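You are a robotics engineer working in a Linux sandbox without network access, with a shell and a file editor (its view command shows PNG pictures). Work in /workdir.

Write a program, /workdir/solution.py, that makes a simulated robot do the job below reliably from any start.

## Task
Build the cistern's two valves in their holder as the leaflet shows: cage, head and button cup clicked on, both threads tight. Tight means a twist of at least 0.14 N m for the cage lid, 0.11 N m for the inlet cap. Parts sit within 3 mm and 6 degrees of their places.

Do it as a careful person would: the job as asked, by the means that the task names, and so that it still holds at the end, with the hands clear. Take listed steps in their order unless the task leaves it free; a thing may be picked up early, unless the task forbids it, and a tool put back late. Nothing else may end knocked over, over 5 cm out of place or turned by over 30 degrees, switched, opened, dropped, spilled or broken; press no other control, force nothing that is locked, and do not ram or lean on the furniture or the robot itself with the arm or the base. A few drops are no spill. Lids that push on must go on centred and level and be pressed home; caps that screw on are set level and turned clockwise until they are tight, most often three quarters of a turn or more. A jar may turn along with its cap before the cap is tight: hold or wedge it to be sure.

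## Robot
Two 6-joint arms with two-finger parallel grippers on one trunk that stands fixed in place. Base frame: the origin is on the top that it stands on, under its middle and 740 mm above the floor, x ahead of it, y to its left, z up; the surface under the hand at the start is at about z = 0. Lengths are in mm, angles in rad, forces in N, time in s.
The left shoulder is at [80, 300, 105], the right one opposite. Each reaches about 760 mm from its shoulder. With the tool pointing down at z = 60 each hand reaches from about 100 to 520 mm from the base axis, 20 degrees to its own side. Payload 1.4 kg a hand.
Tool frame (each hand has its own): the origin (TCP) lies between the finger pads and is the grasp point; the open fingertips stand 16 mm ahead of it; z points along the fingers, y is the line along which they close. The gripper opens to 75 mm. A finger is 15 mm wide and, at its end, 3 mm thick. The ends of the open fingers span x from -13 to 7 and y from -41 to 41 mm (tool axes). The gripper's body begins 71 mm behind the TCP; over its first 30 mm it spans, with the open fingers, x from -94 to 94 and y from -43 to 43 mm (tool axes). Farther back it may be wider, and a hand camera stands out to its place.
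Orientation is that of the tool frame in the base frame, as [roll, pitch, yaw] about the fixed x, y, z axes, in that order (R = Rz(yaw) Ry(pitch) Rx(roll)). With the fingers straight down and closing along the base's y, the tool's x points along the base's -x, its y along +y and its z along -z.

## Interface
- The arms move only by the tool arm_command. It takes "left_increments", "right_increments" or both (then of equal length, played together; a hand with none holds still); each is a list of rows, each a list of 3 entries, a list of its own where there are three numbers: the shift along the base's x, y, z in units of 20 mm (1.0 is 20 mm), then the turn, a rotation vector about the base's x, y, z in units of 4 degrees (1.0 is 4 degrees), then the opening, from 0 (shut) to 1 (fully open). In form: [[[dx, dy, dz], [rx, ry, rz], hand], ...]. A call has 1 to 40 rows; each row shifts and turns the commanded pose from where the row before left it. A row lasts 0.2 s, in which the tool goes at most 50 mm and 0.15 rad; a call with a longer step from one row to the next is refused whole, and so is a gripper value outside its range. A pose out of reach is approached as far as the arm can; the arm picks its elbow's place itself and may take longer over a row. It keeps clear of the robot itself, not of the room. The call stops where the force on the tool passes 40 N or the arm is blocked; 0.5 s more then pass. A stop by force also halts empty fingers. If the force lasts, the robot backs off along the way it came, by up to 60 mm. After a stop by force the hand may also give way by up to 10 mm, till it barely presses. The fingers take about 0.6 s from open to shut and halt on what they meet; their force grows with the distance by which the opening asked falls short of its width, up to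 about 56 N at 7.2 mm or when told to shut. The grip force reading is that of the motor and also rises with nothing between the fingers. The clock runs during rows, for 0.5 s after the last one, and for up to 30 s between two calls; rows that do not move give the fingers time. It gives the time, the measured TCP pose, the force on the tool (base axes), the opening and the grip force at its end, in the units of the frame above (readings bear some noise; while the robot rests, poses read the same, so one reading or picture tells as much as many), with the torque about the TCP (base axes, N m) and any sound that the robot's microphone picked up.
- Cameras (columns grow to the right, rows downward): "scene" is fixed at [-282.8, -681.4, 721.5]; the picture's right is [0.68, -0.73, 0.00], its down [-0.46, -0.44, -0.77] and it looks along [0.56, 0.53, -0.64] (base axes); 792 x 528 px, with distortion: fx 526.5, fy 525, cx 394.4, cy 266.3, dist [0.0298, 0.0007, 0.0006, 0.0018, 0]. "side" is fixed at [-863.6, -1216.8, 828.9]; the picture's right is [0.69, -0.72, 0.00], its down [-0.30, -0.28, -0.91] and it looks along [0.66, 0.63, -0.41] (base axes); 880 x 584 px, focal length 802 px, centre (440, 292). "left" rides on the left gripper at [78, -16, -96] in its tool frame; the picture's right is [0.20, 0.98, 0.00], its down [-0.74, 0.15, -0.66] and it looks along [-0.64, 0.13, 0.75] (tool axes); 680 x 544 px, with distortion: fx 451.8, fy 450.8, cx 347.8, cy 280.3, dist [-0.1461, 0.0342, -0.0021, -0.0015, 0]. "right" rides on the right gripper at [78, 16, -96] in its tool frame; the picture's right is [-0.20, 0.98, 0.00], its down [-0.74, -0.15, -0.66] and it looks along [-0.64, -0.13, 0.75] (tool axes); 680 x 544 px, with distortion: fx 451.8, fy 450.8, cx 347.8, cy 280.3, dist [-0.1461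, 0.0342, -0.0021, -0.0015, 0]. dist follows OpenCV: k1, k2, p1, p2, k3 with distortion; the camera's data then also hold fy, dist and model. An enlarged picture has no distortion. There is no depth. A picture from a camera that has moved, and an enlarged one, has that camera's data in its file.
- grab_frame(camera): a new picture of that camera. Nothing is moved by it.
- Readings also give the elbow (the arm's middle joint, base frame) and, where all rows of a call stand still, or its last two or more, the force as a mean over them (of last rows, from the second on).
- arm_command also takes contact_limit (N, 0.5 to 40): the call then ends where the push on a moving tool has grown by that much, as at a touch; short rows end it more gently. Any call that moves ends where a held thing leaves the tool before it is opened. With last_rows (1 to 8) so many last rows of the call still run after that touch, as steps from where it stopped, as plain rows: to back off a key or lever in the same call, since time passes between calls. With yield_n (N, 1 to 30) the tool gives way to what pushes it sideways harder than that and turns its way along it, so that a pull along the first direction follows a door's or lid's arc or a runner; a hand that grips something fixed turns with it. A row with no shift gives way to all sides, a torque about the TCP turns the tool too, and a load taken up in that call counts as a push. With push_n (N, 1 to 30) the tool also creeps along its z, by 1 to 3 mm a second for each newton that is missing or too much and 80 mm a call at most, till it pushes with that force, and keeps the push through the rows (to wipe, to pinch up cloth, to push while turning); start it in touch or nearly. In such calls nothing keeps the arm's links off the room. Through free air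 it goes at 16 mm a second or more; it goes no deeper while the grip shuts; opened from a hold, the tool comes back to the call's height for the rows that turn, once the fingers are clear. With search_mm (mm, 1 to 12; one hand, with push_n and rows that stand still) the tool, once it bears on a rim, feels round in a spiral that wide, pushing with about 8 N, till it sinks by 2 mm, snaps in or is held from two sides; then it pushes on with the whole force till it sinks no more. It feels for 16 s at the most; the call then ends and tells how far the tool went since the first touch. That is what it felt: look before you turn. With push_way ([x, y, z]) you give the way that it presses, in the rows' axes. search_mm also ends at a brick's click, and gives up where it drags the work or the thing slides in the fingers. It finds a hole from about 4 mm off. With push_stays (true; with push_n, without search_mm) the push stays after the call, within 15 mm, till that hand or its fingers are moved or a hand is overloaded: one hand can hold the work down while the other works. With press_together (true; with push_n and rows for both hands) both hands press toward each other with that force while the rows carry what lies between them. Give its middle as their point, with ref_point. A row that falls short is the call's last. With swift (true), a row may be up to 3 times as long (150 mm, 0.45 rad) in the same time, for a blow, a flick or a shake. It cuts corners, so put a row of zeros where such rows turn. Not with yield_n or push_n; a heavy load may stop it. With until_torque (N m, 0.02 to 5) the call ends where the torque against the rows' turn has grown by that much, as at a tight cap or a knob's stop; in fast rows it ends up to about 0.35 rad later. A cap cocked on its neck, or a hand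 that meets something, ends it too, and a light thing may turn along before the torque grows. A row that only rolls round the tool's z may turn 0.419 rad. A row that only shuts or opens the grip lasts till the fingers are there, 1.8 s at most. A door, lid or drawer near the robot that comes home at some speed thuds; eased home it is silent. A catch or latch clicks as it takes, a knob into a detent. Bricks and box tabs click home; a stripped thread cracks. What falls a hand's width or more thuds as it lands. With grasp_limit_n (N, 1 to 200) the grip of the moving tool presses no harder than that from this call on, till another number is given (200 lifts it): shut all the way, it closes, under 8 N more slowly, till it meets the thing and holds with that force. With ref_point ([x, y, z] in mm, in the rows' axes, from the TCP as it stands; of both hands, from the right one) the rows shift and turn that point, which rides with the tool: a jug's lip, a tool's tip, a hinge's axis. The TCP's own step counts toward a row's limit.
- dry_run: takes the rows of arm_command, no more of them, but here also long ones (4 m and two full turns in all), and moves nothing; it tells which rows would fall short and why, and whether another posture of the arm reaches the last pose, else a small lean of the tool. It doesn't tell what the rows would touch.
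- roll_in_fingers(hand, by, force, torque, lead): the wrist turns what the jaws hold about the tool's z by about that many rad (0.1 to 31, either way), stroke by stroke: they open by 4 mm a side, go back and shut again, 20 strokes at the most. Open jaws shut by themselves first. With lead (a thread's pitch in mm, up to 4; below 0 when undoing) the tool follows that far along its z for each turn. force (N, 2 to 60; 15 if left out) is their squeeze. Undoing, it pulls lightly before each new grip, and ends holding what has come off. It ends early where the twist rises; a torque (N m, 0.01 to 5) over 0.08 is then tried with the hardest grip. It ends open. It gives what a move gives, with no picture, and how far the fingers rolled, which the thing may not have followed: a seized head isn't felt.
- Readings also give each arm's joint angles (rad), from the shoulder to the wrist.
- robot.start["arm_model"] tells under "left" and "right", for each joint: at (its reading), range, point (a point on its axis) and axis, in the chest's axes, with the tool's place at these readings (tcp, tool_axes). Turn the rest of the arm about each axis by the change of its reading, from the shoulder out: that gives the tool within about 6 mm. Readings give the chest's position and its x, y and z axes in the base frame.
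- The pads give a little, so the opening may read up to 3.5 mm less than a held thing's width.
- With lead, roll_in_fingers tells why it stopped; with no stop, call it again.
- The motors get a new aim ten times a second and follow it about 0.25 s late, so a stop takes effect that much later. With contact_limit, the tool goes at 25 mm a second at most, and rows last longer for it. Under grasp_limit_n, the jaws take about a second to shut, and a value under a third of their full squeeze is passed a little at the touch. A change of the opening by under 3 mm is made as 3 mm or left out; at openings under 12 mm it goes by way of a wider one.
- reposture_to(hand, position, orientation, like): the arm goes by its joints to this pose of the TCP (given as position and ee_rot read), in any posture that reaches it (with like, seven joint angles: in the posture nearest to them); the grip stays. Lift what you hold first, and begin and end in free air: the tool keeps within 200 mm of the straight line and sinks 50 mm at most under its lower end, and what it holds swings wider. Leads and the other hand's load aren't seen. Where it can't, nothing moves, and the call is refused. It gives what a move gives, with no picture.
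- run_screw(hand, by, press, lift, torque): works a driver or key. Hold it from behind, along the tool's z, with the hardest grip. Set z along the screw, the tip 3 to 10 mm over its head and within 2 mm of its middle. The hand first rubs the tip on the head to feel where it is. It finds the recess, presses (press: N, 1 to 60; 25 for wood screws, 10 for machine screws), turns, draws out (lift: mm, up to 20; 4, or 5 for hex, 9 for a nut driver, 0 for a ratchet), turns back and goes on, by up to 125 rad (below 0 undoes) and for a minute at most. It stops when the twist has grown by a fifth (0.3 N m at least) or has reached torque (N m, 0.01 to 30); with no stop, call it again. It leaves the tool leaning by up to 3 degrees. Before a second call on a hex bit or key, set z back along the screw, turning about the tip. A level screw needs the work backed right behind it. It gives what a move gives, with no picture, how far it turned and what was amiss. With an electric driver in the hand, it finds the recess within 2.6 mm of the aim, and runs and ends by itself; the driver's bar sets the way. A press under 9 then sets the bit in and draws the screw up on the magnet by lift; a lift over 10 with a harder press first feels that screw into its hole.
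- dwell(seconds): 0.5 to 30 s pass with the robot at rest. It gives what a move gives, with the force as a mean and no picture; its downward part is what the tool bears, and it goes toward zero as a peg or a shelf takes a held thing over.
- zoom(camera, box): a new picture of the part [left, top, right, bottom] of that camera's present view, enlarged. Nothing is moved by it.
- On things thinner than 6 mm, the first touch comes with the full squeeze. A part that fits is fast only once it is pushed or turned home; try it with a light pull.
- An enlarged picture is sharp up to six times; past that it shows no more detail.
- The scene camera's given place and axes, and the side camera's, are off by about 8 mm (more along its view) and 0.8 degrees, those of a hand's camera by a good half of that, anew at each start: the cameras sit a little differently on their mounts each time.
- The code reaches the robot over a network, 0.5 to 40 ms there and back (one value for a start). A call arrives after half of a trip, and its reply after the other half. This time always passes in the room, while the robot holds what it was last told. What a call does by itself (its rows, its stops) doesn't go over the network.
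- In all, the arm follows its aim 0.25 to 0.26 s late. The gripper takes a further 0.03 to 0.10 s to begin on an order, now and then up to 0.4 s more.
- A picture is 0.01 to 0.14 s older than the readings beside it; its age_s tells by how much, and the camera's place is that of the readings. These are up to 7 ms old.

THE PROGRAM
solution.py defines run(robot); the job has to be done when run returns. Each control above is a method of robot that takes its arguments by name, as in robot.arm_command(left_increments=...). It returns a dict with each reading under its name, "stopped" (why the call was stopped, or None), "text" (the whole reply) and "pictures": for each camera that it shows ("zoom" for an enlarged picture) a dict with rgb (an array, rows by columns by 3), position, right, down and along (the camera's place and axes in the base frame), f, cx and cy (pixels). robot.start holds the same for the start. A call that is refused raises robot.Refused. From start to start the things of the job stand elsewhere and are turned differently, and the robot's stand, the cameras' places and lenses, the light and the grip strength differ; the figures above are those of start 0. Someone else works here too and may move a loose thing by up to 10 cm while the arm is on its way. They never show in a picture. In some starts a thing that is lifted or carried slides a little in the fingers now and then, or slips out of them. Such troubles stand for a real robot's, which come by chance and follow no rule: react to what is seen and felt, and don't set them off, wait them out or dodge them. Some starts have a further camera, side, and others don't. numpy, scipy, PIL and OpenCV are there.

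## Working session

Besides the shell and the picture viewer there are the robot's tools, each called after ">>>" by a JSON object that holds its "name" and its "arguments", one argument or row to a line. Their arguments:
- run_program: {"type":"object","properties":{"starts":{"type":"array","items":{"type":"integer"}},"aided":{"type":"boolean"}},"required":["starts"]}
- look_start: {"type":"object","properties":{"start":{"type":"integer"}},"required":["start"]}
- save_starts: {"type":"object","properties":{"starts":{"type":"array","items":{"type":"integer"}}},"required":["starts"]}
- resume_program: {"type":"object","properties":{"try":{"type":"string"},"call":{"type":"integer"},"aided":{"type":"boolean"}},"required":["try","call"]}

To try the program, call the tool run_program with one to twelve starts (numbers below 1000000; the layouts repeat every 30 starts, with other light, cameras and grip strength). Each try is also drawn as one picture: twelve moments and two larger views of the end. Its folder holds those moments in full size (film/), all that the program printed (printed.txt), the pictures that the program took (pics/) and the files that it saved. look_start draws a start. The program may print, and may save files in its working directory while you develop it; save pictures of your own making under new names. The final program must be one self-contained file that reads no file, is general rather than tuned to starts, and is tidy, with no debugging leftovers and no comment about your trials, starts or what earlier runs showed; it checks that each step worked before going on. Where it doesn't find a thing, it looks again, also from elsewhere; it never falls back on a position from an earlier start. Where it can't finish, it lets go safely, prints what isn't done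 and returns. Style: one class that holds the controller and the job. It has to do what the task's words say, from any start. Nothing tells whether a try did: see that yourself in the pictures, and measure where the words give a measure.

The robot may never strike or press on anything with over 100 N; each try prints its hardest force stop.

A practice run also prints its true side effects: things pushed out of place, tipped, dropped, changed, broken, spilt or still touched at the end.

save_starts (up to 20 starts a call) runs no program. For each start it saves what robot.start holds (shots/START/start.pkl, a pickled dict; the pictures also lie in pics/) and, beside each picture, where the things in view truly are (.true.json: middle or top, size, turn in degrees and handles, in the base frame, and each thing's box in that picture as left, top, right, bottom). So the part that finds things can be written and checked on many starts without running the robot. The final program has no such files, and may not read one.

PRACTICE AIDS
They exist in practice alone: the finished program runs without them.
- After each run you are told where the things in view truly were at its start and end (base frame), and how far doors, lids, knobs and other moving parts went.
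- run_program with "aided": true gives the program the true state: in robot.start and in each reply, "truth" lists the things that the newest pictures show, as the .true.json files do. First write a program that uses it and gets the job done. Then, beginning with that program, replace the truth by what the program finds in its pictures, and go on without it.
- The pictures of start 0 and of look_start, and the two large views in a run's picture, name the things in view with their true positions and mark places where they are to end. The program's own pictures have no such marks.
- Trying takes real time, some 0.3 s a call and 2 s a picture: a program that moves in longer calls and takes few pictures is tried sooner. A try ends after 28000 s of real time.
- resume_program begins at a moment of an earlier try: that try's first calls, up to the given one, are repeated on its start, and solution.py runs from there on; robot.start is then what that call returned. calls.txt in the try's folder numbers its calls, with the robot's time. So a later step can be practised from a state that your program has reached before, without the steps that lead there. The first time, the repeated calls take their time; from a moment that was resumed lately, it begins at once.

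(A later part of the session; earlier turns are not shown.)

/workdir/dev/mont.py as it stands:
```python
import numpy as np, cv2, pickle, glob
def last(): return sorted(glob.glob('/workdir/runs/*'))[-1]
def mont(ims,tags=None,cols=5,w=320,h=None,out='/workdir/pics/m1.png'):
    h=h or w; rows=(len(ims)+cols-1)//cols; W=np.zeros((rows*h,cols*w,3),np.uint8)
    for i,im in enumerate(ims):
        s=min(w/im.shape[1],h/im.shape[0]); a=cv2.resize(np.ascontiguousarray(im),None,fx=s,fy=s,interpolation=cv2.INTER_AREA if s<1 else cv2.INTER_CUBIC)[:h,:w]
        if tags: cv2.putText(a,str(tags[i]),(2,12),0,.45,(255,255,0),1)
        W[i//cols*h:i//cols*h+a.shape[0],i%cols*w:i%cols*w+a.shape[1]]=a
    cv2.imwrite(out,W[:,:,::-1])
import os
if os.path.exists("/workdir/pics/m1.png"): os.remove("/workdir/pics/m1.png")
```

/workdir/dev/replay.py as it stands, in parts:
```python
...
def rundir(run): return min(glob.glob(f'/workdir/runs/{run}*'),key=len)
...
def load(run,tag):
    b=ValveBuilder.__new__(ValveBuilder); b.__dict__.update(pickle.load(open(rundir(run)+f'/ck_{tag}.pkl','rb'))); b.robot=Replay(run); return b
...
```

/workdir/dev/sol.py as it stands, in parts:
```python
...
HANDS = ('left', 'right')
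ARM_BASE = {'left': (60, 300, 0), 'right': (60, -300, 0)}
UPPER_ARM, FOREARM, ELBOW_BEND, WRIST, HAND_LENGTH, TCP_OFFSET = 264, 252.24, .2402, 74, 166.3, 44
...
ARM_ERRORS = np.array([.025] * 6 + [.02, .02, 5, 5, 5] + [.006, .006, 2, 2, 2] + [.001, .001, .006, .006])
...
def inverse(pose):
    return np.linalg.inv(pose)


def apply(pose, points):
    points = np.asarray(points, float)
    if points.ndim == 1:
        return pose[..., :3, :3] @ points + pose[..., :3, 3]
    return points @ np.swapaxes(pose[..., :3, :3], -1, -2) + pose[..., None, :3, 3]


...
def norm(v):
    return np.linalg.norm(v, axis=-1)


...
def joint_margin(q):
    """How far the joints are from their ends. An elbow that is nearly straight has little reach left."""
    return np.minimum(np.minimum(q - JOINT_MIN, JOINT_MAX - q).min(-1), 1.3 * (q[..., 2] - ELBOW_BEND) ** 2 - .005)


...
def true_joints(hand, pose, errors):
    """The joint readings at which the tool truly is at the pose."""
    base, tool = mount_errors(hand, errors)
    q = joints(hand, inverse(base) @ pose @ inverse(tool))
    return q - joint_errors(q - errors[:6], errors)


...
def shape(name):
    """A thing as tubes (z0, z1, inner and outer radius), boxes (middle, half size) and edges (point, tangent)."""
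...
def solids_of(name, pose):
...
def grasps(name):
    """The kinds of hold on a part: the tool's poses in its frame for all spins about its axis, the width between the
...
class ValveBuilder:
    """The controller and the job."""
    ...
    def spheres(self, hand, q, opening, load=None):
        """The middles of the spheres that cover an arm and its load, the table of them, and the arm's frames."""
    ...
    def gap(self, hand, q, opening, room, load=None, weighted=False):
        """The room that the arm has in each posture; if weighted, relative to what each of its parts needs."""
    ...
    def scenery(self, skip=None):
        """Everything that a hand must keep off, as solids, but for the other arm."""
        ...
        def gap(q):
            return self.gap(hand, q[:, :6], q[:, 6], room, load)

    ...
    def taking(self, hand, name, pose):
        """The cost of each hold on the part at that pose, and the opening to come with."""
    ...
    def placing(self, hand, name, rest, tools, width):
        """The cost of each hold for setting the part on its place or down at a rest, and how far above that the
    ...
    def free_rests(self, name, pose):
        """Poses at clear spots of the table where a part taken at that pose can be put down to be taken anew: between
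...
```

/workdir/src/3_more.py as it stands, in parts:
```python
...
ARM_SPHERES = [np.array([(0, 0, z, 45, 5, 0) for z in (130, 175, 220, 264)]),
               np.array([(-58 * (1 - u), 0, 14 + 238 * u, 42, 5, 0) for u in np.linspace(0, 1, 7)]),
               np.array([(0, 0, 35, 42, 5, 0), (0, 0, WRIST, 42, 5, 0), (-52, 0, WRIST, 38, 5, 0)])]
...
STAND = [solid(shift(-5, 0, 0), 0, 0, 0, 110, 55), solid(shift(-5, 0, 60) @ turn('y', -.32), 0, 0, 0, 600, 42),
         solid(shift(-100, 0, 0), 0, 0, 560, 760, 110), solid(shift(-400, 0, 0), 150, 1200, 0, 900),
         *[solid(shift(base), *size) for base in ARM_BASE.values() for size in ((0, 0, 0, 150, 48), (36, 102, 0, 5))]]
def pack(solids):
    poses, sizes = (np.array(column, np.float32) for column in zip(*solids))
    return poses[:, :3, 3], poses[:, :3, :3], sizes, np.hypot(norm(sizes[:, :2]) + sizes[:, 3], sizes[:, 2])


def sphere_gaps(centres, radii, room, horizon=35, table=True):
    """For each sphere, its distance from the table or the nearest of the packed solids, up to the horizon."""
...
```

>>> {"name": "run_program", "arguments": {
  "starts": [139,144,146,147,148,149,126,161,164,160,168,154]
}}

```text
start 139: the program ran to its end; ended at 1048 s after 833 calls; force stops 0; side effects: none; picture: runs/057_start139/film.png
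truly, at the start (base frame, mm): large gasket middle [157.0, 229.0, 6.0], turned 80.0 degrees; valve seat middle [187.0, 383.0, 77.0], turned -114.0 degrees; flush seal middle [333.0, 276.0, 8.0], turned -104.0 degrees; lift tube middle [268.0, 403.0, 43.0], turned 48.0 degrees; flush float middle [139.0, 77.0, 18.0], turned -79.0 degrees; full flush ring middle [256.0, 514.0, 11.0], turned -95.0 degrees; half flush stud middle [233.0, 287.0, 16.0], turned 14.0 degrees; small gasket middle [241.0, 108.0, 5.0], turned -31.0 degrees; inlet riser middle [202.0, -89.0, 16.0], turned 113.0 degrees; height ring middle [191.0, -200.0, 7.0], turned 33.0 degrees; inlet float middle [260.0, -305.0, 24.0], turned -119.0 degrees; inlet diaphragm middle [451.0, -242.0, 14.0], turned 167.0 degrees; valve cage middle [542.0, 381.0, 28.0], turned 91.0 degrees; cage lid middle [405.0, 515.0, 14.0], turned 113.0 degrees; button cup middle [253.0, 178.0, 14.0], turned 93.0 degrees; inlet head middle [313.0, 29.0, 19.0], turned -54.0 degrees
truly, at the end (base frame, mm): large gasket middle [390.0, 145.0, 46.0], turned 64.0 degrees; valve seat middle [390.0, 145.0, 95.0], turned 179.0 degrees; flush seal middle [390.0, 144.0, 77.0], turned -171.0 degrees; lift tube middle [390.0, 146.0, 128.0], turned -59.0 degrees; flush float middle [390.0, 146.0, 107.0], turned -71.0 degrees; full flush ring middle [390.0, 145.0, 209.0], turned 135.0 degrees; half flush stud middle [390.0, 144.0, 214.0], turned 50.0 degrees; small gasket middle [390.0, 10.0, 45.0], turned -73.0 degrees; inlet riser middle [390.0, 10.0, 114.0], turned 87.0 degrees; height ring middle [390.0, 10.0, 112.0], turned 82.0 degrees; inlet float middle [390.0, 9.0, 143.0], turned -86.0 degrees; inlet diaphragm middle [390.0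, 10.0, 232.0], turned 96.0 degrees; valve cage middle [390.0, 145.0, 119.0], turned 134.0 degrees; cage lid middle [390.0, 145.0, 181.0], turned 63.0 degrees; button cup middle [390.0, 145.0, 197.0], turned 8.0 degrees; inlet head middle [390.0, 10.0, 211.0], turned -109.0 degrees
valve seat: there is no free place to look from
flush seal: it is no longer where it was
valve cage: it is no longer where it was
valve cage: it is no longer where it was
inlet cap: stopped in row 34 (left hand): the held thing left the tool; the commanded pose is now the measured one

start 144: the program ran to its end; ended at 1046 s after 867 calls; force stops 0; side effects: none; picture: runs/057_start144/film.png
truly, at the start (base frame, mm): large gasket middle [291.0, 223.0, 6.0], turned -60.0 degrees; valve seat middle [527.0, 638.0, 77.0], turned 177.0 degrees; flush seal middle [281.0, 414.0, 8.0], turned 48.0 degrees; lift tube middle [85.0, 549.0, 43.0], turned 47.0 degrees; flush float middle [136.0, 444.0, 18.0], turned 169.0 degrees; full flush ring middle [458.0, 749.0, 11.0], turned 86.0 degrees; half flush stud middle [201.0, 406.0, 16.0], turned 59.0 degrees; small gasket middle [206.0, 197.0, 5.0], turned -53.0 degrees; inlet riser middle [493.0, 301.0, 16.0], turned -2.0 degrees; height ring middle [238.0, -97.0, 7.0], turned -67.0 degrees; inlet float middle [166.0, 113.0, 24.0], turned 173.0 degrees; inlet diaphragm middle [485.0, 140.0, 14.0], turned -93.0 degrees; valve cage middle [263.0, 726.0, 28.0], turned -49.0 degrees; cage lid middle [321.0, 562.0, 14.0], turned 106.0 degrees; button cup middle [88.0, 651.0, 14.0], turned 146.0 degrees; inlet head middle [254.0, 84.0, 19.0], turned 12.0 degrees
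truly, at the end (base frame, mm): large gasket middle [390.0, 346.0, 46.0], turned -66.0 degrees; valve seat middle [390.0, 345.0, 95.0], turned 179.0 degrees; flush seal middle [389.0, 345.0, 77.0], turned -31.0 degrees; lift tube middle [389.0, 346.0, 128.0], turned -3.0 degrees; flush float middle [389.0, 346.0, 107.0], turned 45.0 degrees; full flush ring middle [390.0, 346.0, 209.0], turned 36.0 degrees; half flush stud middle [389.0, 346.0, 214.0], turned -9.0 degrees; small gasket middle [390.0, 210.0, 45.0], turned -22.0 degrees; inlet riser middle [390.0, 210.0, 114.0], turned -2.0 degrees; height ring middle [390.0, 211.0, 112.0], turned -17.0 degrees; inlet float middle [391.0, 210.0, 143.0], turned -69.0 degrees; valve cage middle [390.0, 345.0, 119.0], turned 144.0 degrees; cage lid middle [390.0, 345.0, 181.0], turned 68.0 degrees; button cup middle [390.0, 345.0, 197.0], turned 94.0 degrees; inlet head middle [390.0, 210.0, 211.0], turned 25.0 degrees; inlet cap middle [389.0, 209.0, 234.0], turned 44.0 degrees
inlet float: it is no longer where it was
inlet cap: it is not right down

start 146: the program ran to its end; ended at 1043 s after 878 calls; force stops 0; side effects: none; picture: runs/057_start146/film.png
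truly, at the start (base frame, mm): large gasket middle [126.0, -134.0, 6.0], turned -10.0 degrees; valve seat middle [187.0, -49.0, 77.0], turned 26.0 degrees; flush seal middle [196.0, 49.0, 8.0], turned -2.0 degrees; lift tube middle [378.0, -68.0, 43.0], turned -4.0 degrees; flush float middle [279.0, -96.0, 18.0], turned 131.0 degrees; full flush ring middle [509.0, 51.0, 11.0], turned 129.0 degrees; half flush stud middle [523.0, 116.0, 16.0], turned -103.0 degrees; small gasket middle [313.0, 16.0, 5.0], turned 128.0 degrees; inlet riser middle [525.0, -486.0, 16.0], turned 162.0 degrees; height ring middle [472.0, -522.0, 7.0], turned -141.0 degrees; inlet float middle [281.0, -182.0, 24.0], turned -167.0 degrees; inlet diaphragm middle [219.0, -411.0, 14.0], turned 89.0 degrees; valve cage middle [174.0, 151.0, 28.0], turned 160.0 degrees; cage lid middle [304.0, 129.0, 14.0], turned -126.0 degrees; button cup middle [367.0, 276.0, 14.0], turned -147.0 degrees; inlet head middle [392.0, -527.0, 19.0], turned 13.0 degrees
truly, at the end (base frame, mm): large gasket middle [390.0, -155.0, 46.0], turned 12.0 degrees; valve seat middle [390.0, -155.0, 95.0], turned -2.0 degrees; flush seal middle [390.0, -155.0, 77.0], turned -83.0 degrees; lift tube middle [389.0, -155.0, 128.0], turned 17.0 degrees; flush float middle [389.0, -155.0, 107.0], turned 155.0 degrees; full flush ring middle [390.0, -154.0, 209.0], turned 156.0 degrees; half flush stud middle [389.0, -155.0, 214.0], turned -117.0 degrees; small gasket middle [390.0, -290.0, 45.0], turned 80.0 degrees; inlet riser middle [390.0, -290.0, 114.0], turned -3.0 degrees; height ring middle [391.0, -290.0, 112.0], turned -136.0 degrees; inlet float middle [391.0, -290.0, 143.0], turned -144.0 degrees; inlet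 diaphragm middle [389.0, -290.0, 232.0], turned 63.0 degrees; valve cage middle [390.0, -155.0, 119.0], turned 174.0 degrees; cage lid middle [390.0, -155.0, 181.0], turned -131.0 degrees; button cup middle [390.0, -155.0, 197.0], turned 136.0 degrees; inlet head middle [390.0, -290.0, 211.0], turned -92.0 degrees
flush float: it is no longer where it was

start 147: the program ran to its end; ended at 1157 s after 938 calls; force stops 0; side effects: none; picture: runs/057_start147/film.png
truly, at the start (base frame, mm): large gasket middle [261.0, -317.0, 6.0], turned 171.0 degrees; valve seat middle [512.0, -10.0, 77.0], turned -177.0 degrees; flush seal middle [188.0, -394.0, 8.0], turned 8.0 degrees; lift tube middle [263.0, -409.0, 43.0], turned -160.0 degrees; flush float middle [189.0, 76.0, 18.0], turned 175.0 degrees; full flush ring middle [100.0, -99.0, 11.0], turned -73.0 degrees; half flush stud middle [259.0, 79.0, 16.0], turned -87.0 degrees; small gasket middle [152.0, -250.0, 5.0], turned 102.0 degrees; inlet riser middle [436.0, -470.0, 16.0], turned -78.0 degrees; height ring middle [100.0, -482.0, 7.0], turned 116.0 degrees; inlet float middle [336.0, -561.0, 24.0], turned -78.0 degrees; inlet diaphragm middle [215.0, -645.0, 14.0], turned -36.0 degrees; valve cage middle [481.0, -200.0, 28.0], turned 91.0 degrees; cage lid middle [312.0, -43.0, 14.0], turned 0.0 degrees; button cup middle [339.0, -129.0, 14.0], turned 79.0 degrees; inlet head middle [240.0, -239.0, 19.0], turned -101.0 degrees
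truly, at the end (base frame, mm): large gasket middle [390.0, -254.0, 46.0], turned -109.0 degrees; valve seat middle [390.0, -255.0, 95.0], turned 178.0 degrees; flush seal middle [390.0, -256.0, 77.0], turned -18.0 degrees; lift tube middle [390.0, -255.0, 128.0], turned -81.0 degrees; flush float middle [390.0, -255.0, 107.0], turned 60.0 degrees; full flush ring middle [390.0, -255.0, 209.0], turned 161.0 degrees; half flush stud middle [390.0, -255.0, 214.0], turned -123.0 degrees; small gasket middle [390.0, -390.0, 45.0], turned 106.0 degrees; inlet riser middle [390.0, -390.0, 114.0], turned 87.0 degrees; height ring middle [390.0, -390.0, 112.0], turned 113.0 degrees; inlet float middle [390.0, -390.0, 143.0], turned -80.0 degrees; inlet diaphragm middle [389.0, -390.0, 232.0], turned -120.0 degrees; valve cage middle [390.0, -255.0, 119.0], turned 157.0 degrees; cage lid middle [390.0, -255.0, 181.0], turned 39.0 degrees; button cup middle [390.0, -255.0, 197.0], turned 89.0 degrees; inlet head middle [390.0, -390.0, 211.0], turned 57.0 degrees
inlet riser: it cannot be set down with this hold
inlet riser: it cannot be set down with this hold
valve cage: no hand can take it

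start 148: the program ran to its end; ended at 1148 s after 911 calls; force stops 0; side effects: none; picture: runs/057_start148/film.png
truly, at the start (base frame, mm): large gasket middle [139.0, 69.0, 6.0], turned -174.0 degrees; valve seat middle [185.0, 355.0, 77.0], turned 97.0 degrees; flush seal middle [485.0, 45.0, 8.0], turned -8.0 degrees; lift tube middle [182.0, 145.0, 43.0], turned -12.0 degrees; flush float middle [306.0, 524.0, 18.0], turned 36.0 degrees; full flush ring middle [270.0, 625.0, 11.0], turned -32.0 degrees; half flush stud middle [304.0, 368.0, 16.0], turned -150.0 degrees; small gasket middle [492.0, 174.0, 5.0], turned 177.0 degrees; inlet riser middle [238.0, -41.0, 16.0], turned -82.0 degrees; height ring middle [241.0, 96.0, 7.0], turned 156.0 degrees; inlet float middle [262.0, -90.0, 24.0], turned -77.0 degrees; valve cage middle [481.0, 571.0, 28.0], turned 59.0 degrees; cage lid middle [124.0, 440.0, 14.0], turned 153.0 degrees; button cup middle [270.0, 271.0, 14.0], turned -13.0 degrees; inlet head middle [102.0, -53.0, 19.0], turned 157.0 degrees; inlet cap middle [264.0, -231.0, 15.0], turned 13.0 degrees
truly, at the end (base frame, mm): large gasket middle [390.0, 245.0, 46.0], turned -151.0 degrees; valve seat middle [390.0, 245.0, 95.0], turned -1.0 degrees; flush seal middle [390.0, 244.0, 77.0], turned -28.0 degrees; lift tube middle [390.0, 246.0, 128.0], turned -15.0 degrees; flush float middle [390.0, 246.0, 107.0], turned 17.0 degrees; full flush ring middle [390.0, 245.0, 209.0], turned -126.0 degrees; half flush stud middle [390.0, 245.0, 214.0], turned -103.0 degrees; small gasket middle [390.0, 110.0, 45.0], turned 153.0 degrees; inlet riser middle [390.0, 110.0, 114.0], turned 86.0 degrees; height ring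 middle [389.0, 110.0, 112.0], turned -123.0 degrees; inlet float middle [390.0, 110.0, 143.0], turned -26.0 degrees; valve cage middle [390.0, 245.0, 119.0], turned 129.0 degrees; cage lid middle [390.0, 245.0, 181.0], turned 43.0 degrees; button cup middle [390.0, 245.0, 197.0], turned -41.0 degrees; inlet head middle [390.0, 110.0, 211.0], turned 164.0 degrees; inlet cap middle [390.0, 110.0, 234.0], turned -78.0 degrees
large gasket: there is no free path
valve seat: it cannot be set down with this hold
valve seat: it cannot be set down with this hold
cage lid: the arm cannot get there
cage lid: stopped in row 4 (left hand): the held thing left the tool; the commanded pose is now the measured one
cage lid: it is not fast

start 149: the program ran to its end; ended at 993 s after 857 calls; force stops 0; side effects: none; picture: runs/057_start149/film.png
truly, at the start (base frame, mm): large gasket middle [260.0, -47.0, 6.0], turned -18.0 degrees; valve seat middle [334.0, 354.0, 77.0], turned 10.0 degrees; flush seal middle [165.0, -62.0, 8.0], turned 77.0 degrees; lift tube middle [431.0, 278.0, 43.0], turned 3.0 degrees; flush float middle [489.0, 110.0, 18.0], turned -33.0 degrees; full flush ring middle [224.0, 297.0, 11.0], turned 48.0 degrees; half flush stud middle [281.0, 46.0, 16.0], turned -118.0 degrees; small gasket middle [210.0, -309.0, 5.0], turned -10.0 degrees; inlet riser middle [198.0, -154.0, 16.0], turned 79.0 degrees; height ring middle [493.0, -122.0, 7.0], turned -164.0 degrees; inlet float middle [332.0, -284.0, 24.0], turned -68.0 degrees; inlet diaphragm middle [486.0, -366.0, 14.0], turned -100.0 degrees; valve cage middle [569.0, 275.0, 28.0], turned 136.0 degrees; cage lid middle [509.0, 391.0, 14.0], turned 88.0 degrees; button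 cup middle [167.0, 214.0, 14.0], turned -74.0 degrees; inlet head middle [252.0, -238.0, 19.0], turned 84.0 degrees
truly, at the end (base frame, mm): large gasket middle [390.0, 45.0, 46.0], turned 14.0 degrees; valve seat middle [390.0, 45.0, 95.0], turned -2.0 degrees; flush seal middle [390.0, 45.0, 77.0], turned 152.0 degrees; lift tube middle [391.0, 45.0, 128.0], turned -72.0 degrees; flush float middle [391.0, 44.0, 107.0], turned -48.0 degrees; full flush ring middle [391.0, 45.0, 209.0], turned 16.0 degrees; half flush stud middle [391.0, 45.0, 214.0], turned -161.0 degrees; small gasket middle [390.0, -90.0, 45.0], turned 55.0 degrees; inlet riser middle [390.0, -90.0, 114.0], turned 87.0 degrees; height ring middle [390.0, -90.0, 112.0], turned 134.0 degrees; inlet float middle [390.0, -90.0, 143.0], turned 5.0 degrees; inlet diaphragm middle [390.0, -90.0, 232.0], turned -130.0 degrees; valve cage middle [390.0, 45.0, 119.0], turned 81.0 degrees; cage lid middle [390.0, 45.0, 181.0], turned 38.0 degrees; button cup middle [390.0, 45.0, 197.0], turned -73.0 degrees; inlet head middle [390.0, -90.0, 211.0], turned 28.0 degrees
inlet head: it is not right down
valve cage: it is no longer where it was

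start 126: the program ran to its end; ended at 1094 s after 882 calls; force stops 0; side effects: none; picture: runs/057_start126/film.png
truly, at the start (base frame, mm): large gasket middle [330.0, 480.0, 6.0], turned 112.0 degrees; valve seat middle [534.0, 245.0, 77.0], turned 81.0 degrees; flush seal middle [130.0, 218.0, 8.0], turned -158.0 degrees; lift tube middle [671.0, 151.0, 43.0], turned 159.0 degrees; flush float middle [410.0, 228.0, 18.0], turned 144.0 degrees; full flush ring middle [362.0, 301.0, 11.0], turned -142.0 degrees; half flush stud middle [241.0, 379.0, 16.0], turned 28.0 degrees; small gasket middle [311.0, 245.0, 5.0], turned 3.0 degrees; inlet riser middle [131.0, 1.0, 16.0], turned -130.0 degrees; height ring middle [292.0, 114.0, 7.0], turned 110.0 degrees; inlet float middle [469.0, -13.0, 24.0], turned 138.0 degrees; inlet diaphragm middle [396.0, -129.0, 14.0], turned -73.0 degrees; valve cage middle [825.0, 255.0, 28.0], turned -28.0 degrees; cage lid middle [631.0, 353.0, 14.0], turned -67.0 degrees; button cup middle [710.0, 421.0, 14.0], turned 80.0 degrees; inlet head middle [245.0, -254.0, 19.0], turned 57.0 degrees
truly, at the end (base frame, mm): large gasket middle [450.0, 110.0, 46.0], turned 20.0 degrees; valve seat middle [449.0, 110.0, 95.0], turned 43.0 degrees; flush seal middle [450.0, 109.0, 77.0], turned 126.0 degrees; lift tube middle [449.0, 110.0, 128.0], turned 128.0 degrees; flush float middle [450.0, 110.0, 107.0], turned 98.0 degrees; full flush ring middle [449.0, 110.0, 209.0], turned 138.0 degrees; half flush stud middle [449.0, 111.0, 214.0], turned -35.0 degrees; small gasket middle [354.0, 15.0, 45.0], turned -51.0 degrees; inlet riser middle [354.0, 14.0, 114.0], turned 41.0 degrees; height ring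 middle [353.0, 15.0, 112.0], turned 84.0 degrees; inlet float middle [353.0, 15.0, 143.0], turned 102.0 degrees; inlet diaphragm middle [353.0, 15.0, 232.0], turned -137.0 degrees; valve cage middle [449.0, 110.0, 119.0], turned 62.0 degrees; cage lid middle [449.0, 110.0, 181.0], turned -78.0 degrees; button cup middle [449.0, 110.0, 197.0], turned -4.0 degrees; inlet head middle [353.0, 14.0, 211.0], turned 67.0 degrees
inlet riser: no hand can take it
flush seal: the arm cannot get there
valve cage: it is no longer where it was

start 161: the program ran to its end; ended at 1534 s after 1300 calls; force stops 0; side effects: none; picture: runs/057_start161/film.png
truly, at the start (base frame, mm): large gasket middle [152.0, -218.0, 6.0], turned 173.0 degrees; valve seat middle [194.0, -42.0, 77.0], turned -107.0 degrees; flush seal middle [298.0, 52.0, 8.0], turned -84.0 degrees; lift tube middle [160.0, -119.0, 43.0], turned 67.0 degrees; flush float middle [269.0, -124.0, 18.0], turned -81.0 degrees; full flush ring middle [378.0, 186.0, 11.0], turned -66.0 degrees; half flush stud middle [576.0, 56.0, 16.0], turned -1.0 degrees; small gasket middle [380.0, -601.0, 5.0], turned 47.0 degrees; inlet riser middle [189.0, -455.0, 16.0], turned -106.0 degrees; height ring middle [260.0, -386.0, 7.0], turned 0.0 degrees; inlet float middle [482.0, -338.0, 24.0], turned -51.0 degrees; inlet diaphragm middle [179.0, -323.0, 14.0], turned 121.0 degrees; valve cage middle [481.0, 96.0, 28.0], turned -171.0 degrees; cage lid middle [308.0, 270.0, 14.0], turned -173.0 degrees; button cup middle [139.0, 99.0, 14.0], turned 168.0 degrees; inlet head middle [505.0, -536.0, 19.0], turned -14.0 degrees
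truly, at the end (base frame, mm): large gasket middle [391.0, -155.0, 46.0], turned -152.0 degrees; valve seat middle [390.0, -155.0, 95.0], turned 178.0 degrees; flush seal middle [390.0, -155.0, 77.0], turned -91.0 degrees; lift tube middle [390.0, -155.0, 128.0], turned 126.0 degrees; flush float middle [390.0, -156.0, 107.0], turned -72.0 degrees; full flush ring middle [390.0, -155.0, 209.0], turned -103.0 degrees; half flush stud middle [390.0, -155.0, 214.0], turned 20.0 degrees; small gasket middle [390.0, -291.0, 45.0], turned 152.0 degrees; inlet riser middle [390.0, -290.0, 114.0], turned -4.0 degrees; height ring middle [390.0, -290.0, 112.0], turned -21.0 degrees; inlet float middle [390.0, -291.0, 143.0], turned -68.0 degrees; valve cage middle [390.0, -155.0, 119.0], turned 160.0 degrees; cage lid middle [390.0, -155.0, 181.0], turned 179.0 degrees; button cup middle [390.0, -155.0, 197.0], turned 101.0 degrees; inlet head middle [390.0, -290.0, 211.0], turned -46.0 degrees; inlet cap middle [389.0, -290.0, 234.0], turned -18.0 degrees
inlet riser: the arm cannot get there
inlet riser: there is no free path
inlet riser: it does not go on
inlet riser: it does not go on
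inlet riser: it does not look as expected
inlet riser: stopped in row 11 (right hand): the held thing left the tool; the commanded pose is now the measured one

start 164: the program ran to its end; ended at 211 s after 119 calls; force stops 0; side effects: none; picture: runs/057_start164/film.png
truly, at the start (base frame, mm): large gasket middle [548.0, -14.0, 6.0], turned -39.0 degrees; valve seat middle [481.0, -241.0, 77.0], turned 93.0 degrees; flush seal middle [267.0, -328.0, 8.0], turned -52.0 degrees; lift tube middle [281.0, -184.0, 43.0], turned 0.0 degrees; flush float middle [359.0, 27.0, 18.0], turned 92.0 degrees; full flush ring middle [194.0, 8.0, 11.0], turned 152.0 degrees; half flush stud middle [511.0, -147.0, 16.0], turned -84.0 degrees; small gasket middle [143.0, -385.0, 5.0], turned -35.0 degrees; inlet riser middle [289.0, -485.0, 16.0], turned 28.0 degrees; height ring middle [104.0, -453.0, 7.0], turned -130.0 degrees; inlet float middle [108.0, -620.0, 24.0], turned -3.0 degrees; inlet diaphragm middle [456.0, -619.0, 14.0], turned 41.0 degrees; valve cage middle [375.0, 183.0, 28.0], turned 80.0 degrees; cage lid middle [201.0, -169.0, 14.0], turned -13.0 degrees; button cup middle [170.0, -267.0, 14.0], turned -139.0 degrees; inlet head middle [267.0, -256.0, 19.0], turned -13.0 degrees
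truly, at the end (base frame, mm): large gasket middle [389.0, -256.0, 46.0], turned 6.0 degrees; valve seat middle [481.0, -241.0, 77.0], turned 93.0 degrees; flush seal middle [267.0, -328.0, 8.0], turned -52.0 degrees; lift tube middle [281.0, -184.0, 43.0], turned 0.0 degrees; flush float middle [359.0, 27.0, 18.0], turned 92.0 degrees; full flush ring middle [194.0, 8.0, 11.0], turned 152.0 degrees; half flush stud middle [511.0, -147.0, 16.0], turned -84.0 degrees; small gasket middle [143.0, -385.0, 5.0], turned -35.0 degrees; inlet riser middle [289.0, -485.0, 16.0], turned 28.0 degrees; height ring middle [104.0, -453.0, 7.0], turned -130.0 degrees; inlet float middle [108.0, -620.0, 24.0], turned -3.0 degrees; inlet diaphragm middle [456.0, -619.0, 14.0], turned 41.0 degrees; valve cage middle [375.0, 183.0, 28.0], turned 80.0 degrees; cage lid middle [201.0, -169.0, 14.0], turned -13.0 degrees; button cup middle [170.0, -267.0, 14.0], turned -139.0 degrees; inlet head middle [267.0, -256.0, 19.0], turned -13.0 degrees
small gasket: no hand can take it
small gasket: no hand can take it
small gasket: no hand can take it
small gasket: no hand can take it
small gasket: no hand can take it
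small gasket: no hand can take it
small gasket: no hand can take it
small gasket: no hand can take it
small gasket: no hand can take it
small gasket: no hand can take it
small gasket: no hand can take it
small gasket: no hand can take it
small gasket: no hand can take it
small gasket: no hand can take it
small gasket: no hand can take it
small gasket: no hand can take it
small gasket: no hand can take it
Stopped: the small gasket could not be built in. Not done: small gasket, inlet riser, valve seat, height ring, flush seal, lift tube, inlet float, flush float, inlet head, valve cage, inlet diaphragm, inlet cap, cage lid, button cup, full flush ring, half flush stud

start 160: the program ran to its end; ended at 948 s after 793 calls; force stops 0; side effects: none; picture: runs/057_start160/film.png
truly, at the start (base frame, mm): large gasket middle [147.0, 129.0, 6.0], turned 34.0 degrees; valve seat middle [482.0, 266.0, 77.0], turned 121.0 degrees; flush seal middle [302.0, 327.0, 8.0], turned 100.0 degrees; lift tube middle [287.0, 263.0, 43.0], turned 11.0 degrees; flush float middle [301.0, 188.0, 18.0], turned 120.0 degrees; full flush ring middle [118.0, 455.0, 11.0], turned 59.0 degrees; half flush stud middle [208.0, 323.0, 16.0], turned 50.0 degrees; small gasket middle [541.0, -228.0, 5.0], turned 130.0 degrees; inlet riser middle [386.0, -314.0, 16.0], turned 15.0 degrees; height ring middle [253.0, -169.0, 7.0], turned -162.0 degrees; inlet float middle [257.0, -76.0, 24.0], turned -84.0 degrees; inlet diaphragm middle [197.0, -187.0, 14.0], turned -120.0 degrees; valve cage middle [439.0, 384.0, 60.0], turned -104.0 degrees; cage lid middle [489.0, 476.0, 14.0], turned 167.0 degrees; button cup middle [301.0, 483.0, 14.0], turned 52.0 degrees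; inlet head middle [476.0, -14.0, 19.0], turned -73.0 degrees
truly, at the end (base frame, mm): large gasket middle [390.0, 145.0, 46.0], turned 145.0 degrees; valve seat middle [390.0, 145.0, 95.0], turned 88.0 degrees; flush seal middle [390.0, 145.0, 77.0], turned 132.0 degrees; lift tube middle [391.0, 145.0, 128.0], turned -51.0 degrees; flush float middle [391.0, 146.0, 107.0], turned 89.0 degrees; full flush ring middle [390.0, 146.0, 209.0], turned 16.0 degrees; half flush stud middle [390.0, 146.0, 214.0], turned 37.0 degrees; small gasket middle [390.0, 10.0, 45.0], turned 173.0 degrees; inlet riser middle [390.0, 10.0, 114.0], turned 87.0 degrees; height ring middle [390.0, 10.0, 112.0], turned -127.0 degrees; inlet float middle [390.0, 9.0, 143.0], turned -36.0 degrees; inlet diaphragm middle [390.0, 10.0, 232.0], turned 87.0 degrees; valve cage middle [390.0, 145.0, 119.0], turned 133.0 degrees; cage lid middle [390.0, 145.0, 181.0], turned 162.0 degrees; button cup middle [390.0, 145.0, 197.0], turned 39.0 degrees; inlet head middle [390.0, 10.0, 211.0], turned 150.0 degrees
inlet head: the fingers missed it

start 168: the program ran to its end; ended at 1488 s after 1089 calls; force stops 0; side effects: none; picture: runs/057_start168/film.png
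truly, at the start (base frame, mm): large gasket middle [258.0, -71.0, 6.0], turned 53.0 degrees; valve seat middle [336.0, 341.0, 83.0], turned -83.0 degrees; flush seal middle [477.0, 155.0, 8.0], turned 141.0 degrees; lift tube middle [282.0, 36.0, 43.0], turned 139.0 degrees; flush float middle [160.0, 507.0, 18.0], turned -104.0 degrees; full flush ring middle [631.0, 360.0, 11.0], turned 140.0 degrees; half flush stud middle [285.0, 408.0, 16.0], turned -99.0 degrees; small gasket middle [146.0, 100.0, 5.0], turned -138.0 degrees; inlet riser middle [465.0, -296.0, 16.0], turned 167.0 degrees; height ring middle [494.0, 10.0, 7.0], turned -20.0 degrees; inlet float middle [144.0, -4.0, 24.0], turned 36.0 degrees; inlet diaphragm middle [92.0, -92.0, 14.0], turned -53.0 degrees; valve cage middle [380.0, 580.0, 28.0], turned 122.0 degrees; cage lid middle [165.0, 184.0, 14.0], turned 20.0 degrees; button cup middle [216.0, 393.0, 14.0], turned -50.0 degrees; inlet head middle [276.0, -190.0, 19.0], turned 166.0 degrees
truly, at the end (base frame, mm): large gasket middle [390.0, 145.0, 46.0], turned 97.0 degrees; valve seat middle [390.0, 145.0, 95.0], turned 178.0 degrees; flush seal middle [391.0, 145.0, 77.0], turned -162.0 degrees; lift tube middle [390.0, 145.0, 128.0], turned -165.0 degrees; flush float middle [390.0, 145.0, 107.0], turned -149.0 degrees; full flush ring middle [390.0, 145.0, 209.0], turned 114.0 degrees; half flush stud middle [390.0, 145.0, 214.0], turned -99.0 degrees; small gasket middle [390.0, 10.0, 45.0], turned 146.0 degrees; inlet riser middle [390.0, 10.0, 114.0], turned 177.0 degrees; height ring middle [390.0, 10.0, 112.0], turned -50.0 degrees; inlet float middle [390.0, 9.0, 143.0], turned -48.0 degrees; inlet diaphragm middle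 [390.0, 10.0, 232.0], turned 33.0 degrees; valve cage middle [390.0, 145.0, 119.0], turned 147.0 degrees; cage lid middle [390.0, 145.0, 181.0], turned -28.0 degrees; button cup middle [390.0, 145.0, 197.0], turned -19.0 degrees; inlet head middle [390.0, 10.0, 211.0], turned 87.0 degrees
inlet cap: stopped in row 2 (left hand): the held thing left the tool; the commanded pose is now the measured one
inlet cap: it is no longer where it was
inlet cap: it is nowhere to be seen
inlet cap: it is nowhere to be seen
inlet cap: it is no longer where it was
cage lid: the fingers missed it
cage lid: it is not right down

start 154: the program ran to its end; ended at 1153 s after 1005 calls; force stops 0; side effects: none; picture: runs/057_start154/film.png
truly, at the start (base frame, mm): large gasket middle [212.0, 576.0, 6.0], turned 11.0 degrees; valve seat middle [540.0, 519.0, 77.0], turned 18.0 degrees; flush seal middle [247.0, 148.0, 8.0], turned 154.0 degrees; lift tube middle [477.0, 267.0, 43.0], turned 103.0 degrees; flush float middle [103.0, 453.0, 18.0], turned -133.0 degrees; full flush ring middle [295.0, 689.0, 11.0], turned -129.0 degrees; half flush stud middle [58.0, 595.0, 16.0], turned 113.0 degrees; small gasket middle [200.0, 355.0, 5.0], turned -61.0 degrees; inlet riser middle [262.0, 289.0, 16.0], turned 27.0 degrees; height ring middle [168.0, 167.0, 7.0], turned 31.0 degrees; inlet float middle [386.0, -22.0, 24.0], turned 98.0 degrees; inlet diaphragm middle [178.0, 82.0, 14.0], turned -26.0 degrees; valve cage middle [355.0, 589.0, 28.0], turned 162.0 degrees; cage lid middle [577.0, 698.0, 14.0], turned -132.0 degrees; button cup middle [260.0, 441.0, 14.0], turned 35.0 degrees; inlet head middle [283.0, 50.0, 19.0], turned -54.0 degrees
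truly, at the end (base frame, mm): large gasket middle [390.0, 345.0, 46.0], turned -84.0 degrees; valve seat middle [390.0, 345.0, 95.0], turned -2.0 degrees; flush seal middle [391.0, 345.0, 77.0], turned 141.0 degrees; lift tube middle [389.0, 345.0, 128.0], turned 120.0 degrees; flush float middle [389.0, 345.0, 107.0], turned 51.0 degrees; full flush ring middle [390.0, 345.0, 209.0], turned 159.0 degrees; half flush stud middle [390.0, 344.0, 214.0], turned -30.0 degrees; small gasket middle [390.0, 209.0, 45.0], turned -134.0 degrees; inlet riser middle [390.0, 210.0, 114.0], turned -93.0 degrees; height ring middle [390.0, 211.0, 112.0], turned 109.0 degrees; inlet float middle [390.0, 211.0, 143.0], turned 148.0 degrees; valve cage middle [390.0, 345.0, 119.0], turned 139.0 degrees; cage lid middle [390.0, 345.0, 181.0], turned -128.0 degrees; button cup middle [390.0, 345.0, 197.0], turned 54.0 degrees; inlet head middle [389.0, 210.0, 211.0], turned -124.0 degrees; inlet cap middle [388.0, 210.0, 235.0], turned -40.0 degrees
inlet riser: it does not look as expected
cage lid: it is not fast
```

```bash
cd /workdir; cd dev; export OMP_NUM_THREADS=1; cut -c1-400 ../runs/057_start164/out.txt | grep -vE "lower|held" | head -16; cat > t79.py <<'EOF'
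from replay import *
def state(run,n):
    d=rundir(run); ns=sorted(int(f.split('/')[-1][:-4]) for f in glob.glob(d+'/st/*.pkl')); n=min(k for k in ns if k>=n)
    b=ValveBuilder.__new__(ValveBuilder); b.__dict__.update(pickle.load(open(d+'/st/%d.pkl'%n,'rb'))); b.too_near_itself=lambda *a:False
    return b
def why(b,name,pose=None):
    pose=b.known[name].pose if pose is None else pose; kinds=grasps(name)
    for h in HANDS:
        c,o=b.taking(h,name,pose); l,d=b.placing(h,name,None,kinds.tools,kinds.width)
        print('  ',h,'take',np.isfinite(c).sum(),'%.1f'%c.min(),'place',np.isfinite(l).sum(),'%.1f'%l.min(),end='')
    print(' rests',len(b.free_rests(name,pose)),'ghosts',list(b.last_seen),'leaflet',b.leaflet and b.leaflet.place[:2,3])
if __name__=='__main__':
    b=state(sys.argv[1],int(sys.argv[2])); name=sys.argv[3]
    pose=(b.known.get(name) or b.last_seen[name]).pose; print(pose.round(2)); why(b,name,pose)
    print('; '.join('%s %s'%(n.split()[-1],apply(t.pose,shape(n).middle).round().astype(int)) for n,t in b.known.items()))
EOF
python t79.py 057_start164 80 'small gasket'
```

```text
32 known cage 6 0.85 [360 187  28]; stud 5 0.76 [ 500 -142   16]; float 5 0.87 [345  31  18]; tube 5 0.87 [ 271 -182   43]; gasket 4 0.90 [536  -8   5]; seal 5 0.94 [ 258 -327    8]; head 4 0.87 [ 257 -254   19]; holder 4 0.99 [ 382 -320   20]; block 3 0.95 [ 408 -101   13]; ring 1 0.68 [181   9  11]; float 1 0.96 [ 104 -622   24]; cup 2 0.82 [ 160 -267   13]; gasket 2 0.86 [ 135 -386    5]; lid 2
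32 CHECKPOINT survey t66 c15
32 plan large gasket cost 0.3 right h11 t35 open 31 rest None
44 gripped 7.60 7.00 18.00
57 down 2.93 2.50
61 check 0.84 0.72
61   off deg[-0.1 -0.3 -0. ] mm[-0.5 -0.5  1.3]
61 CHECKPOINT large gasket t96 c17
61 forget small gasket True
61 SETBACK small gasket no hand can take it
65 forget small gasket True
65 SETBACK small gasket no hand can take it
67 forget small gasket True
67 SETBACK small gasket no hand can take it
69 forget small gasket True
69 SETBACK small gasket no hand can take it
[[   1.      0.      0.    134.39]
 [  -0.      1.     -0.   -384.95]
 [  -0.      0.      1.      0.  ]
 [   0.      0.      0.      1.  ]]
   left take 0 inf place 0 inf   right take 0 inf place 210 0.1 rests 8 ghosts ['small gasket'] leaflet [156.5   4.5]
cage [359 188  28]; stud [ 500 -141   16]; float [345  32  18]; tube [ 270 -181   43]; seal [ 258 -325    8]; head [ 257 -253   19]; holder [ 381 -319   20]; block [ 408 -100   13]; ring [181  10  11]; float [ 103 -621   24]; cup [ 159 -266   13]; lid [ 189 -167   14]; block [ 414 -531   13]; diaphragm [ 451 -615   13]; riser [ 282 -482   16]; ring [  96 -453    7]; seat [ 472 -236   77]; cap [ 461 -419   15]; gasket [ 380 -251   47]
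```

```bash
cd /workdir/dev; export OMP_NUM_THREADS=1; cat > t80.py <<'EOF'
from t79 import *
b=state('057_start164',80); name='small gasket'; pose=b.last_seen[name].pose; kinds=grasps(name); h='right'
print((b.errors[h]/ARM_ERRORS).round(1))
tools=pose@kinds.tools; q=true_joints(h,tools,b.errors[h]); m=joint_margin(q); ok=m>.0
idx=np.argwhere(ok); Q=q[ok]; op=np.full(len(Q),21.)
middles,table,(shoulder,_,_,wrist,_)=b.spheres(h,Q,op)
own=slice(len(table)-sum(map(len,ARM_SPHERES)))
def g(room): return (sphere_gaps(middles,table[:,3],room)/table[:,4]).min(1)
near=apply(inverse(shoulder),middles[:,own]); near[...,2]-=np.clip(near[...,2],0,UPPER_ARM); up=((norm(near)-table[own,3]-45)/table[own,4]).min(1)
col=middles[:,own]-ARM_BASE[h]; col[...,2]-=np.clip(col[...,2],0,120); col=((norm(col)-table[own,3]-78)/table[own,4]).min(1)
ahead=((wrist[:,:2,3]-ARM_BASE[h][:2])*np.c_[np.cos(Q[:,0]),np.sin(Q[:,0])]).sum(1)-40
G=np.c_[g(pack(STAND)),g(pack(b.scenery(name)[len(STAND):])),up,col,ahead,(m[ok]-.06)*50+.6]
print('stand things upper column ahead margin | tilt  q')
for i in np.argsort(-G.min(1))[:12]:
    t=tools[tuple(idx[i])]; print(G[i].round(1),np.degrees(np.arccos(-t[2,2])).round(),Q[i].round(2),t[:3,3].round())
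EOF
python t80.py; grep -h "DRY\|robot's body" ../runs/056_start134/out.txt | head -5; grep -n "def hand_spheres" -B1 -A24 ../src/3_more.py | cut -d- -f2- | cut -c1-140
```

```text
[ 0.5  0.  -0.1  1.2 -0.4  1.6  0.  -0.6 -0.4 -0.5 -0.6  0.4  0.   0.   0.3  0.4  0.8  0.3  1.3  0.8]
stand things upper column ahead margin | tilt  q
[  5.    5.    8.6   4.4 114.2  22.4] 0.0 [-1.03 -0.4   2.56  0.96  0.02  0.77] [ 149. -392.   20.]
[  3.    3.   13.    5.4 157.7  23.4] 15.0 [-1.09 -0.1   2.43  1.02 -0.11  0.44] [ 150. -391.   19.]
[  3.    3.   14.3  10.  148.7  24. ] 15.0 [-1.21 -0.14  2.46  1.01 -0.14  0.58] [ 148. -395.   19.]
[  3.    3.   11.1   6.9 136.6  24.6] 15.0 [-1.32 -0.21  2.51  1.   -0.17  0.73] [ 145. -398.   19.]
[  3.    3.   10.4   5.2 130.9  24.4] 15.0 [-0.31 -0.2   2.52  0.99  0.2  -0.85] [ 147. -396.   19.]
[  3.    3.    7.8   3.5 121.4  22. ] 15.0 [-1.43 -0.29  2.57  0.99 -0.19  0.88] [ 142. -400.   19.]
[  5.    5.   10.3   2.9 119.   23.1] 0.0 [-0.95 -0.38  2.54  0.95  0.02  0.59] [ 150. -387.   20.]
[  4.9   5.    6.9   2.6 107.4  21.4] 0.0 [-1.1  -0.44  2.58  0.98  0.02  0.97] [ 147. -395.   20.]
[  5.    5.    8.2   2.3 112.7  22.5] 0.0 [-0.61 -0.4   2.56  0.96  0.01 -0.9 ] [ 141. -400.   20.]
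[  5.    5.    6.5   1.8 105.1  21.5] 0.0 [-0.54 -0.43  2.58  0.98  0.01 -1.09] [ 145. -398.   20.]
[  3.    3.    7.1   1.7 114.6  21.6] 15.0 [-0.2  -0.29  2.57  0.99  0.23 -1.  ] [ 150. -392.   19.]
[  3.    1.9   8.3   1.5 144.4  24.1] 15.0 [-0.43 -0.14  2.47  1.    0.18 -0.7 ] [ 144. -399.   19.]
@lru_cache(None)
35:def hand_spheres(hand):
    """Spheres that cover a shut gripper: middle (tool frame), radius, how many times the fingertips' room they need,
    and their share of the opening."""
    spheres = [(-82, side * 14, -56, 13, 3, side / 2) for side in (-1, 1)]
    for z in (13, 8.5, 3, -4, -12, -22, -34, -47):
        front, back, inner, outer = (np.interp(-z, -FINGER[:, 0], FINGER[:, k]) for k in range(1, 5))
        radius = (outer - inner) / 2
        spheres += [(x, side * (inner + radius), z, radius + .2, 1 - min(z, 0) / 25, side / 2) for side in (-1, 1)
                    for x in np.linspace(back + radius, front - radius, int((front - back) / (2 * radius + 2.5)) + 2)]
    spheres += [(x, y, -79, 20, 3, 0) for x in (-80, -57, -34, -12) for y in (-30, -10, 10, 30)]
    side = 16 if hand == 'right' else -16
    spheres += [(x, side, -112 + (x + 15) / 6, 12, 3, 0) for x in (10, 30, 50)] + [(80, side, -99, 20, 3, 0)]
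    return np.array(spheres + [(-TCP_OFFSET, 0, z, 33, 4, 0) for z in (-105, -135)])


# The same for the frames at the shoulder, the elbow and the wrist's first joint.
ARM_SPHERES = [np.array([(0, 0, z, 45, 5, 0) for z in (130, 175, 220, 264)]),
               np.array([(-58 * (1 - u), 0, 14 + 238 * u, 42, 5, 0) for u in np.linspace(0, 1, 7)]),
               np.array([(0, 0, 35, 42, 5, 0), (0, 0, WRIST, 42, 5, 0), (-52, 0, WRIST, 38, 5, 0)])]


@lru_cache(None)
def drums(name):
    """A round part as a few full cylinders: bottom, top and radius."""
    rows = [[0, PEG_LENGTH, PEGS[name] * 1.41]] if name in PEGS else []
```

```bash
cd /workdir/dev; export OMP_NUM_THREADS=1; cat > t81.py <<'EOF'
from t79 import *
b=state('057_start164',80); name='small gasket'; pose=b.last_seen[name].pose; kinds=grasps(name); h='right'
tools=pose@kinds.tools; q=true_joints(h,tools,b.errors[h]); ok=joint_margin(q)>.06
for op in (21.,32.):
  for lab,room in (('scen',b.scenery(name)),('own',solids_of(name,pose)),('both',b.scenery(name)+solids_of(name,pose))):
    g=b.gap(h,q[ok],np.full(ok.sum(),op),pack(room),weighted=True); print(op,lab,ok.sum(),np.sort(g)[-6:])
for n,t in b.known.items():
    g=b.gap(h,q[ok],np.full(ok.sum(),21.),pack(solids_of(n,t.pose)),weighted=True)
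    if g.max()<4.3: print(n,g.max())
EOF
python t81.py
```

```text
21.0 scen 374 [2.99 2.99 2.99 2.99 3.   4.39]
21.0 own 374 [-0.22 -0.14  0.24  0.24  0.26  0.34]
21.0 both 374 [-0.22 -0.14  0.24  0.24  0.26  0.34]
32.0 scen 374 [2.99 2.99 2.99 2.99 2.99 4.39]
32.0 own 374 [-0.22 -0.14  0.24  0.24  0.26  0.34]
32.0 both 374 [-0.22 -0.14  0.24  0.24  0.26  0.34]
```

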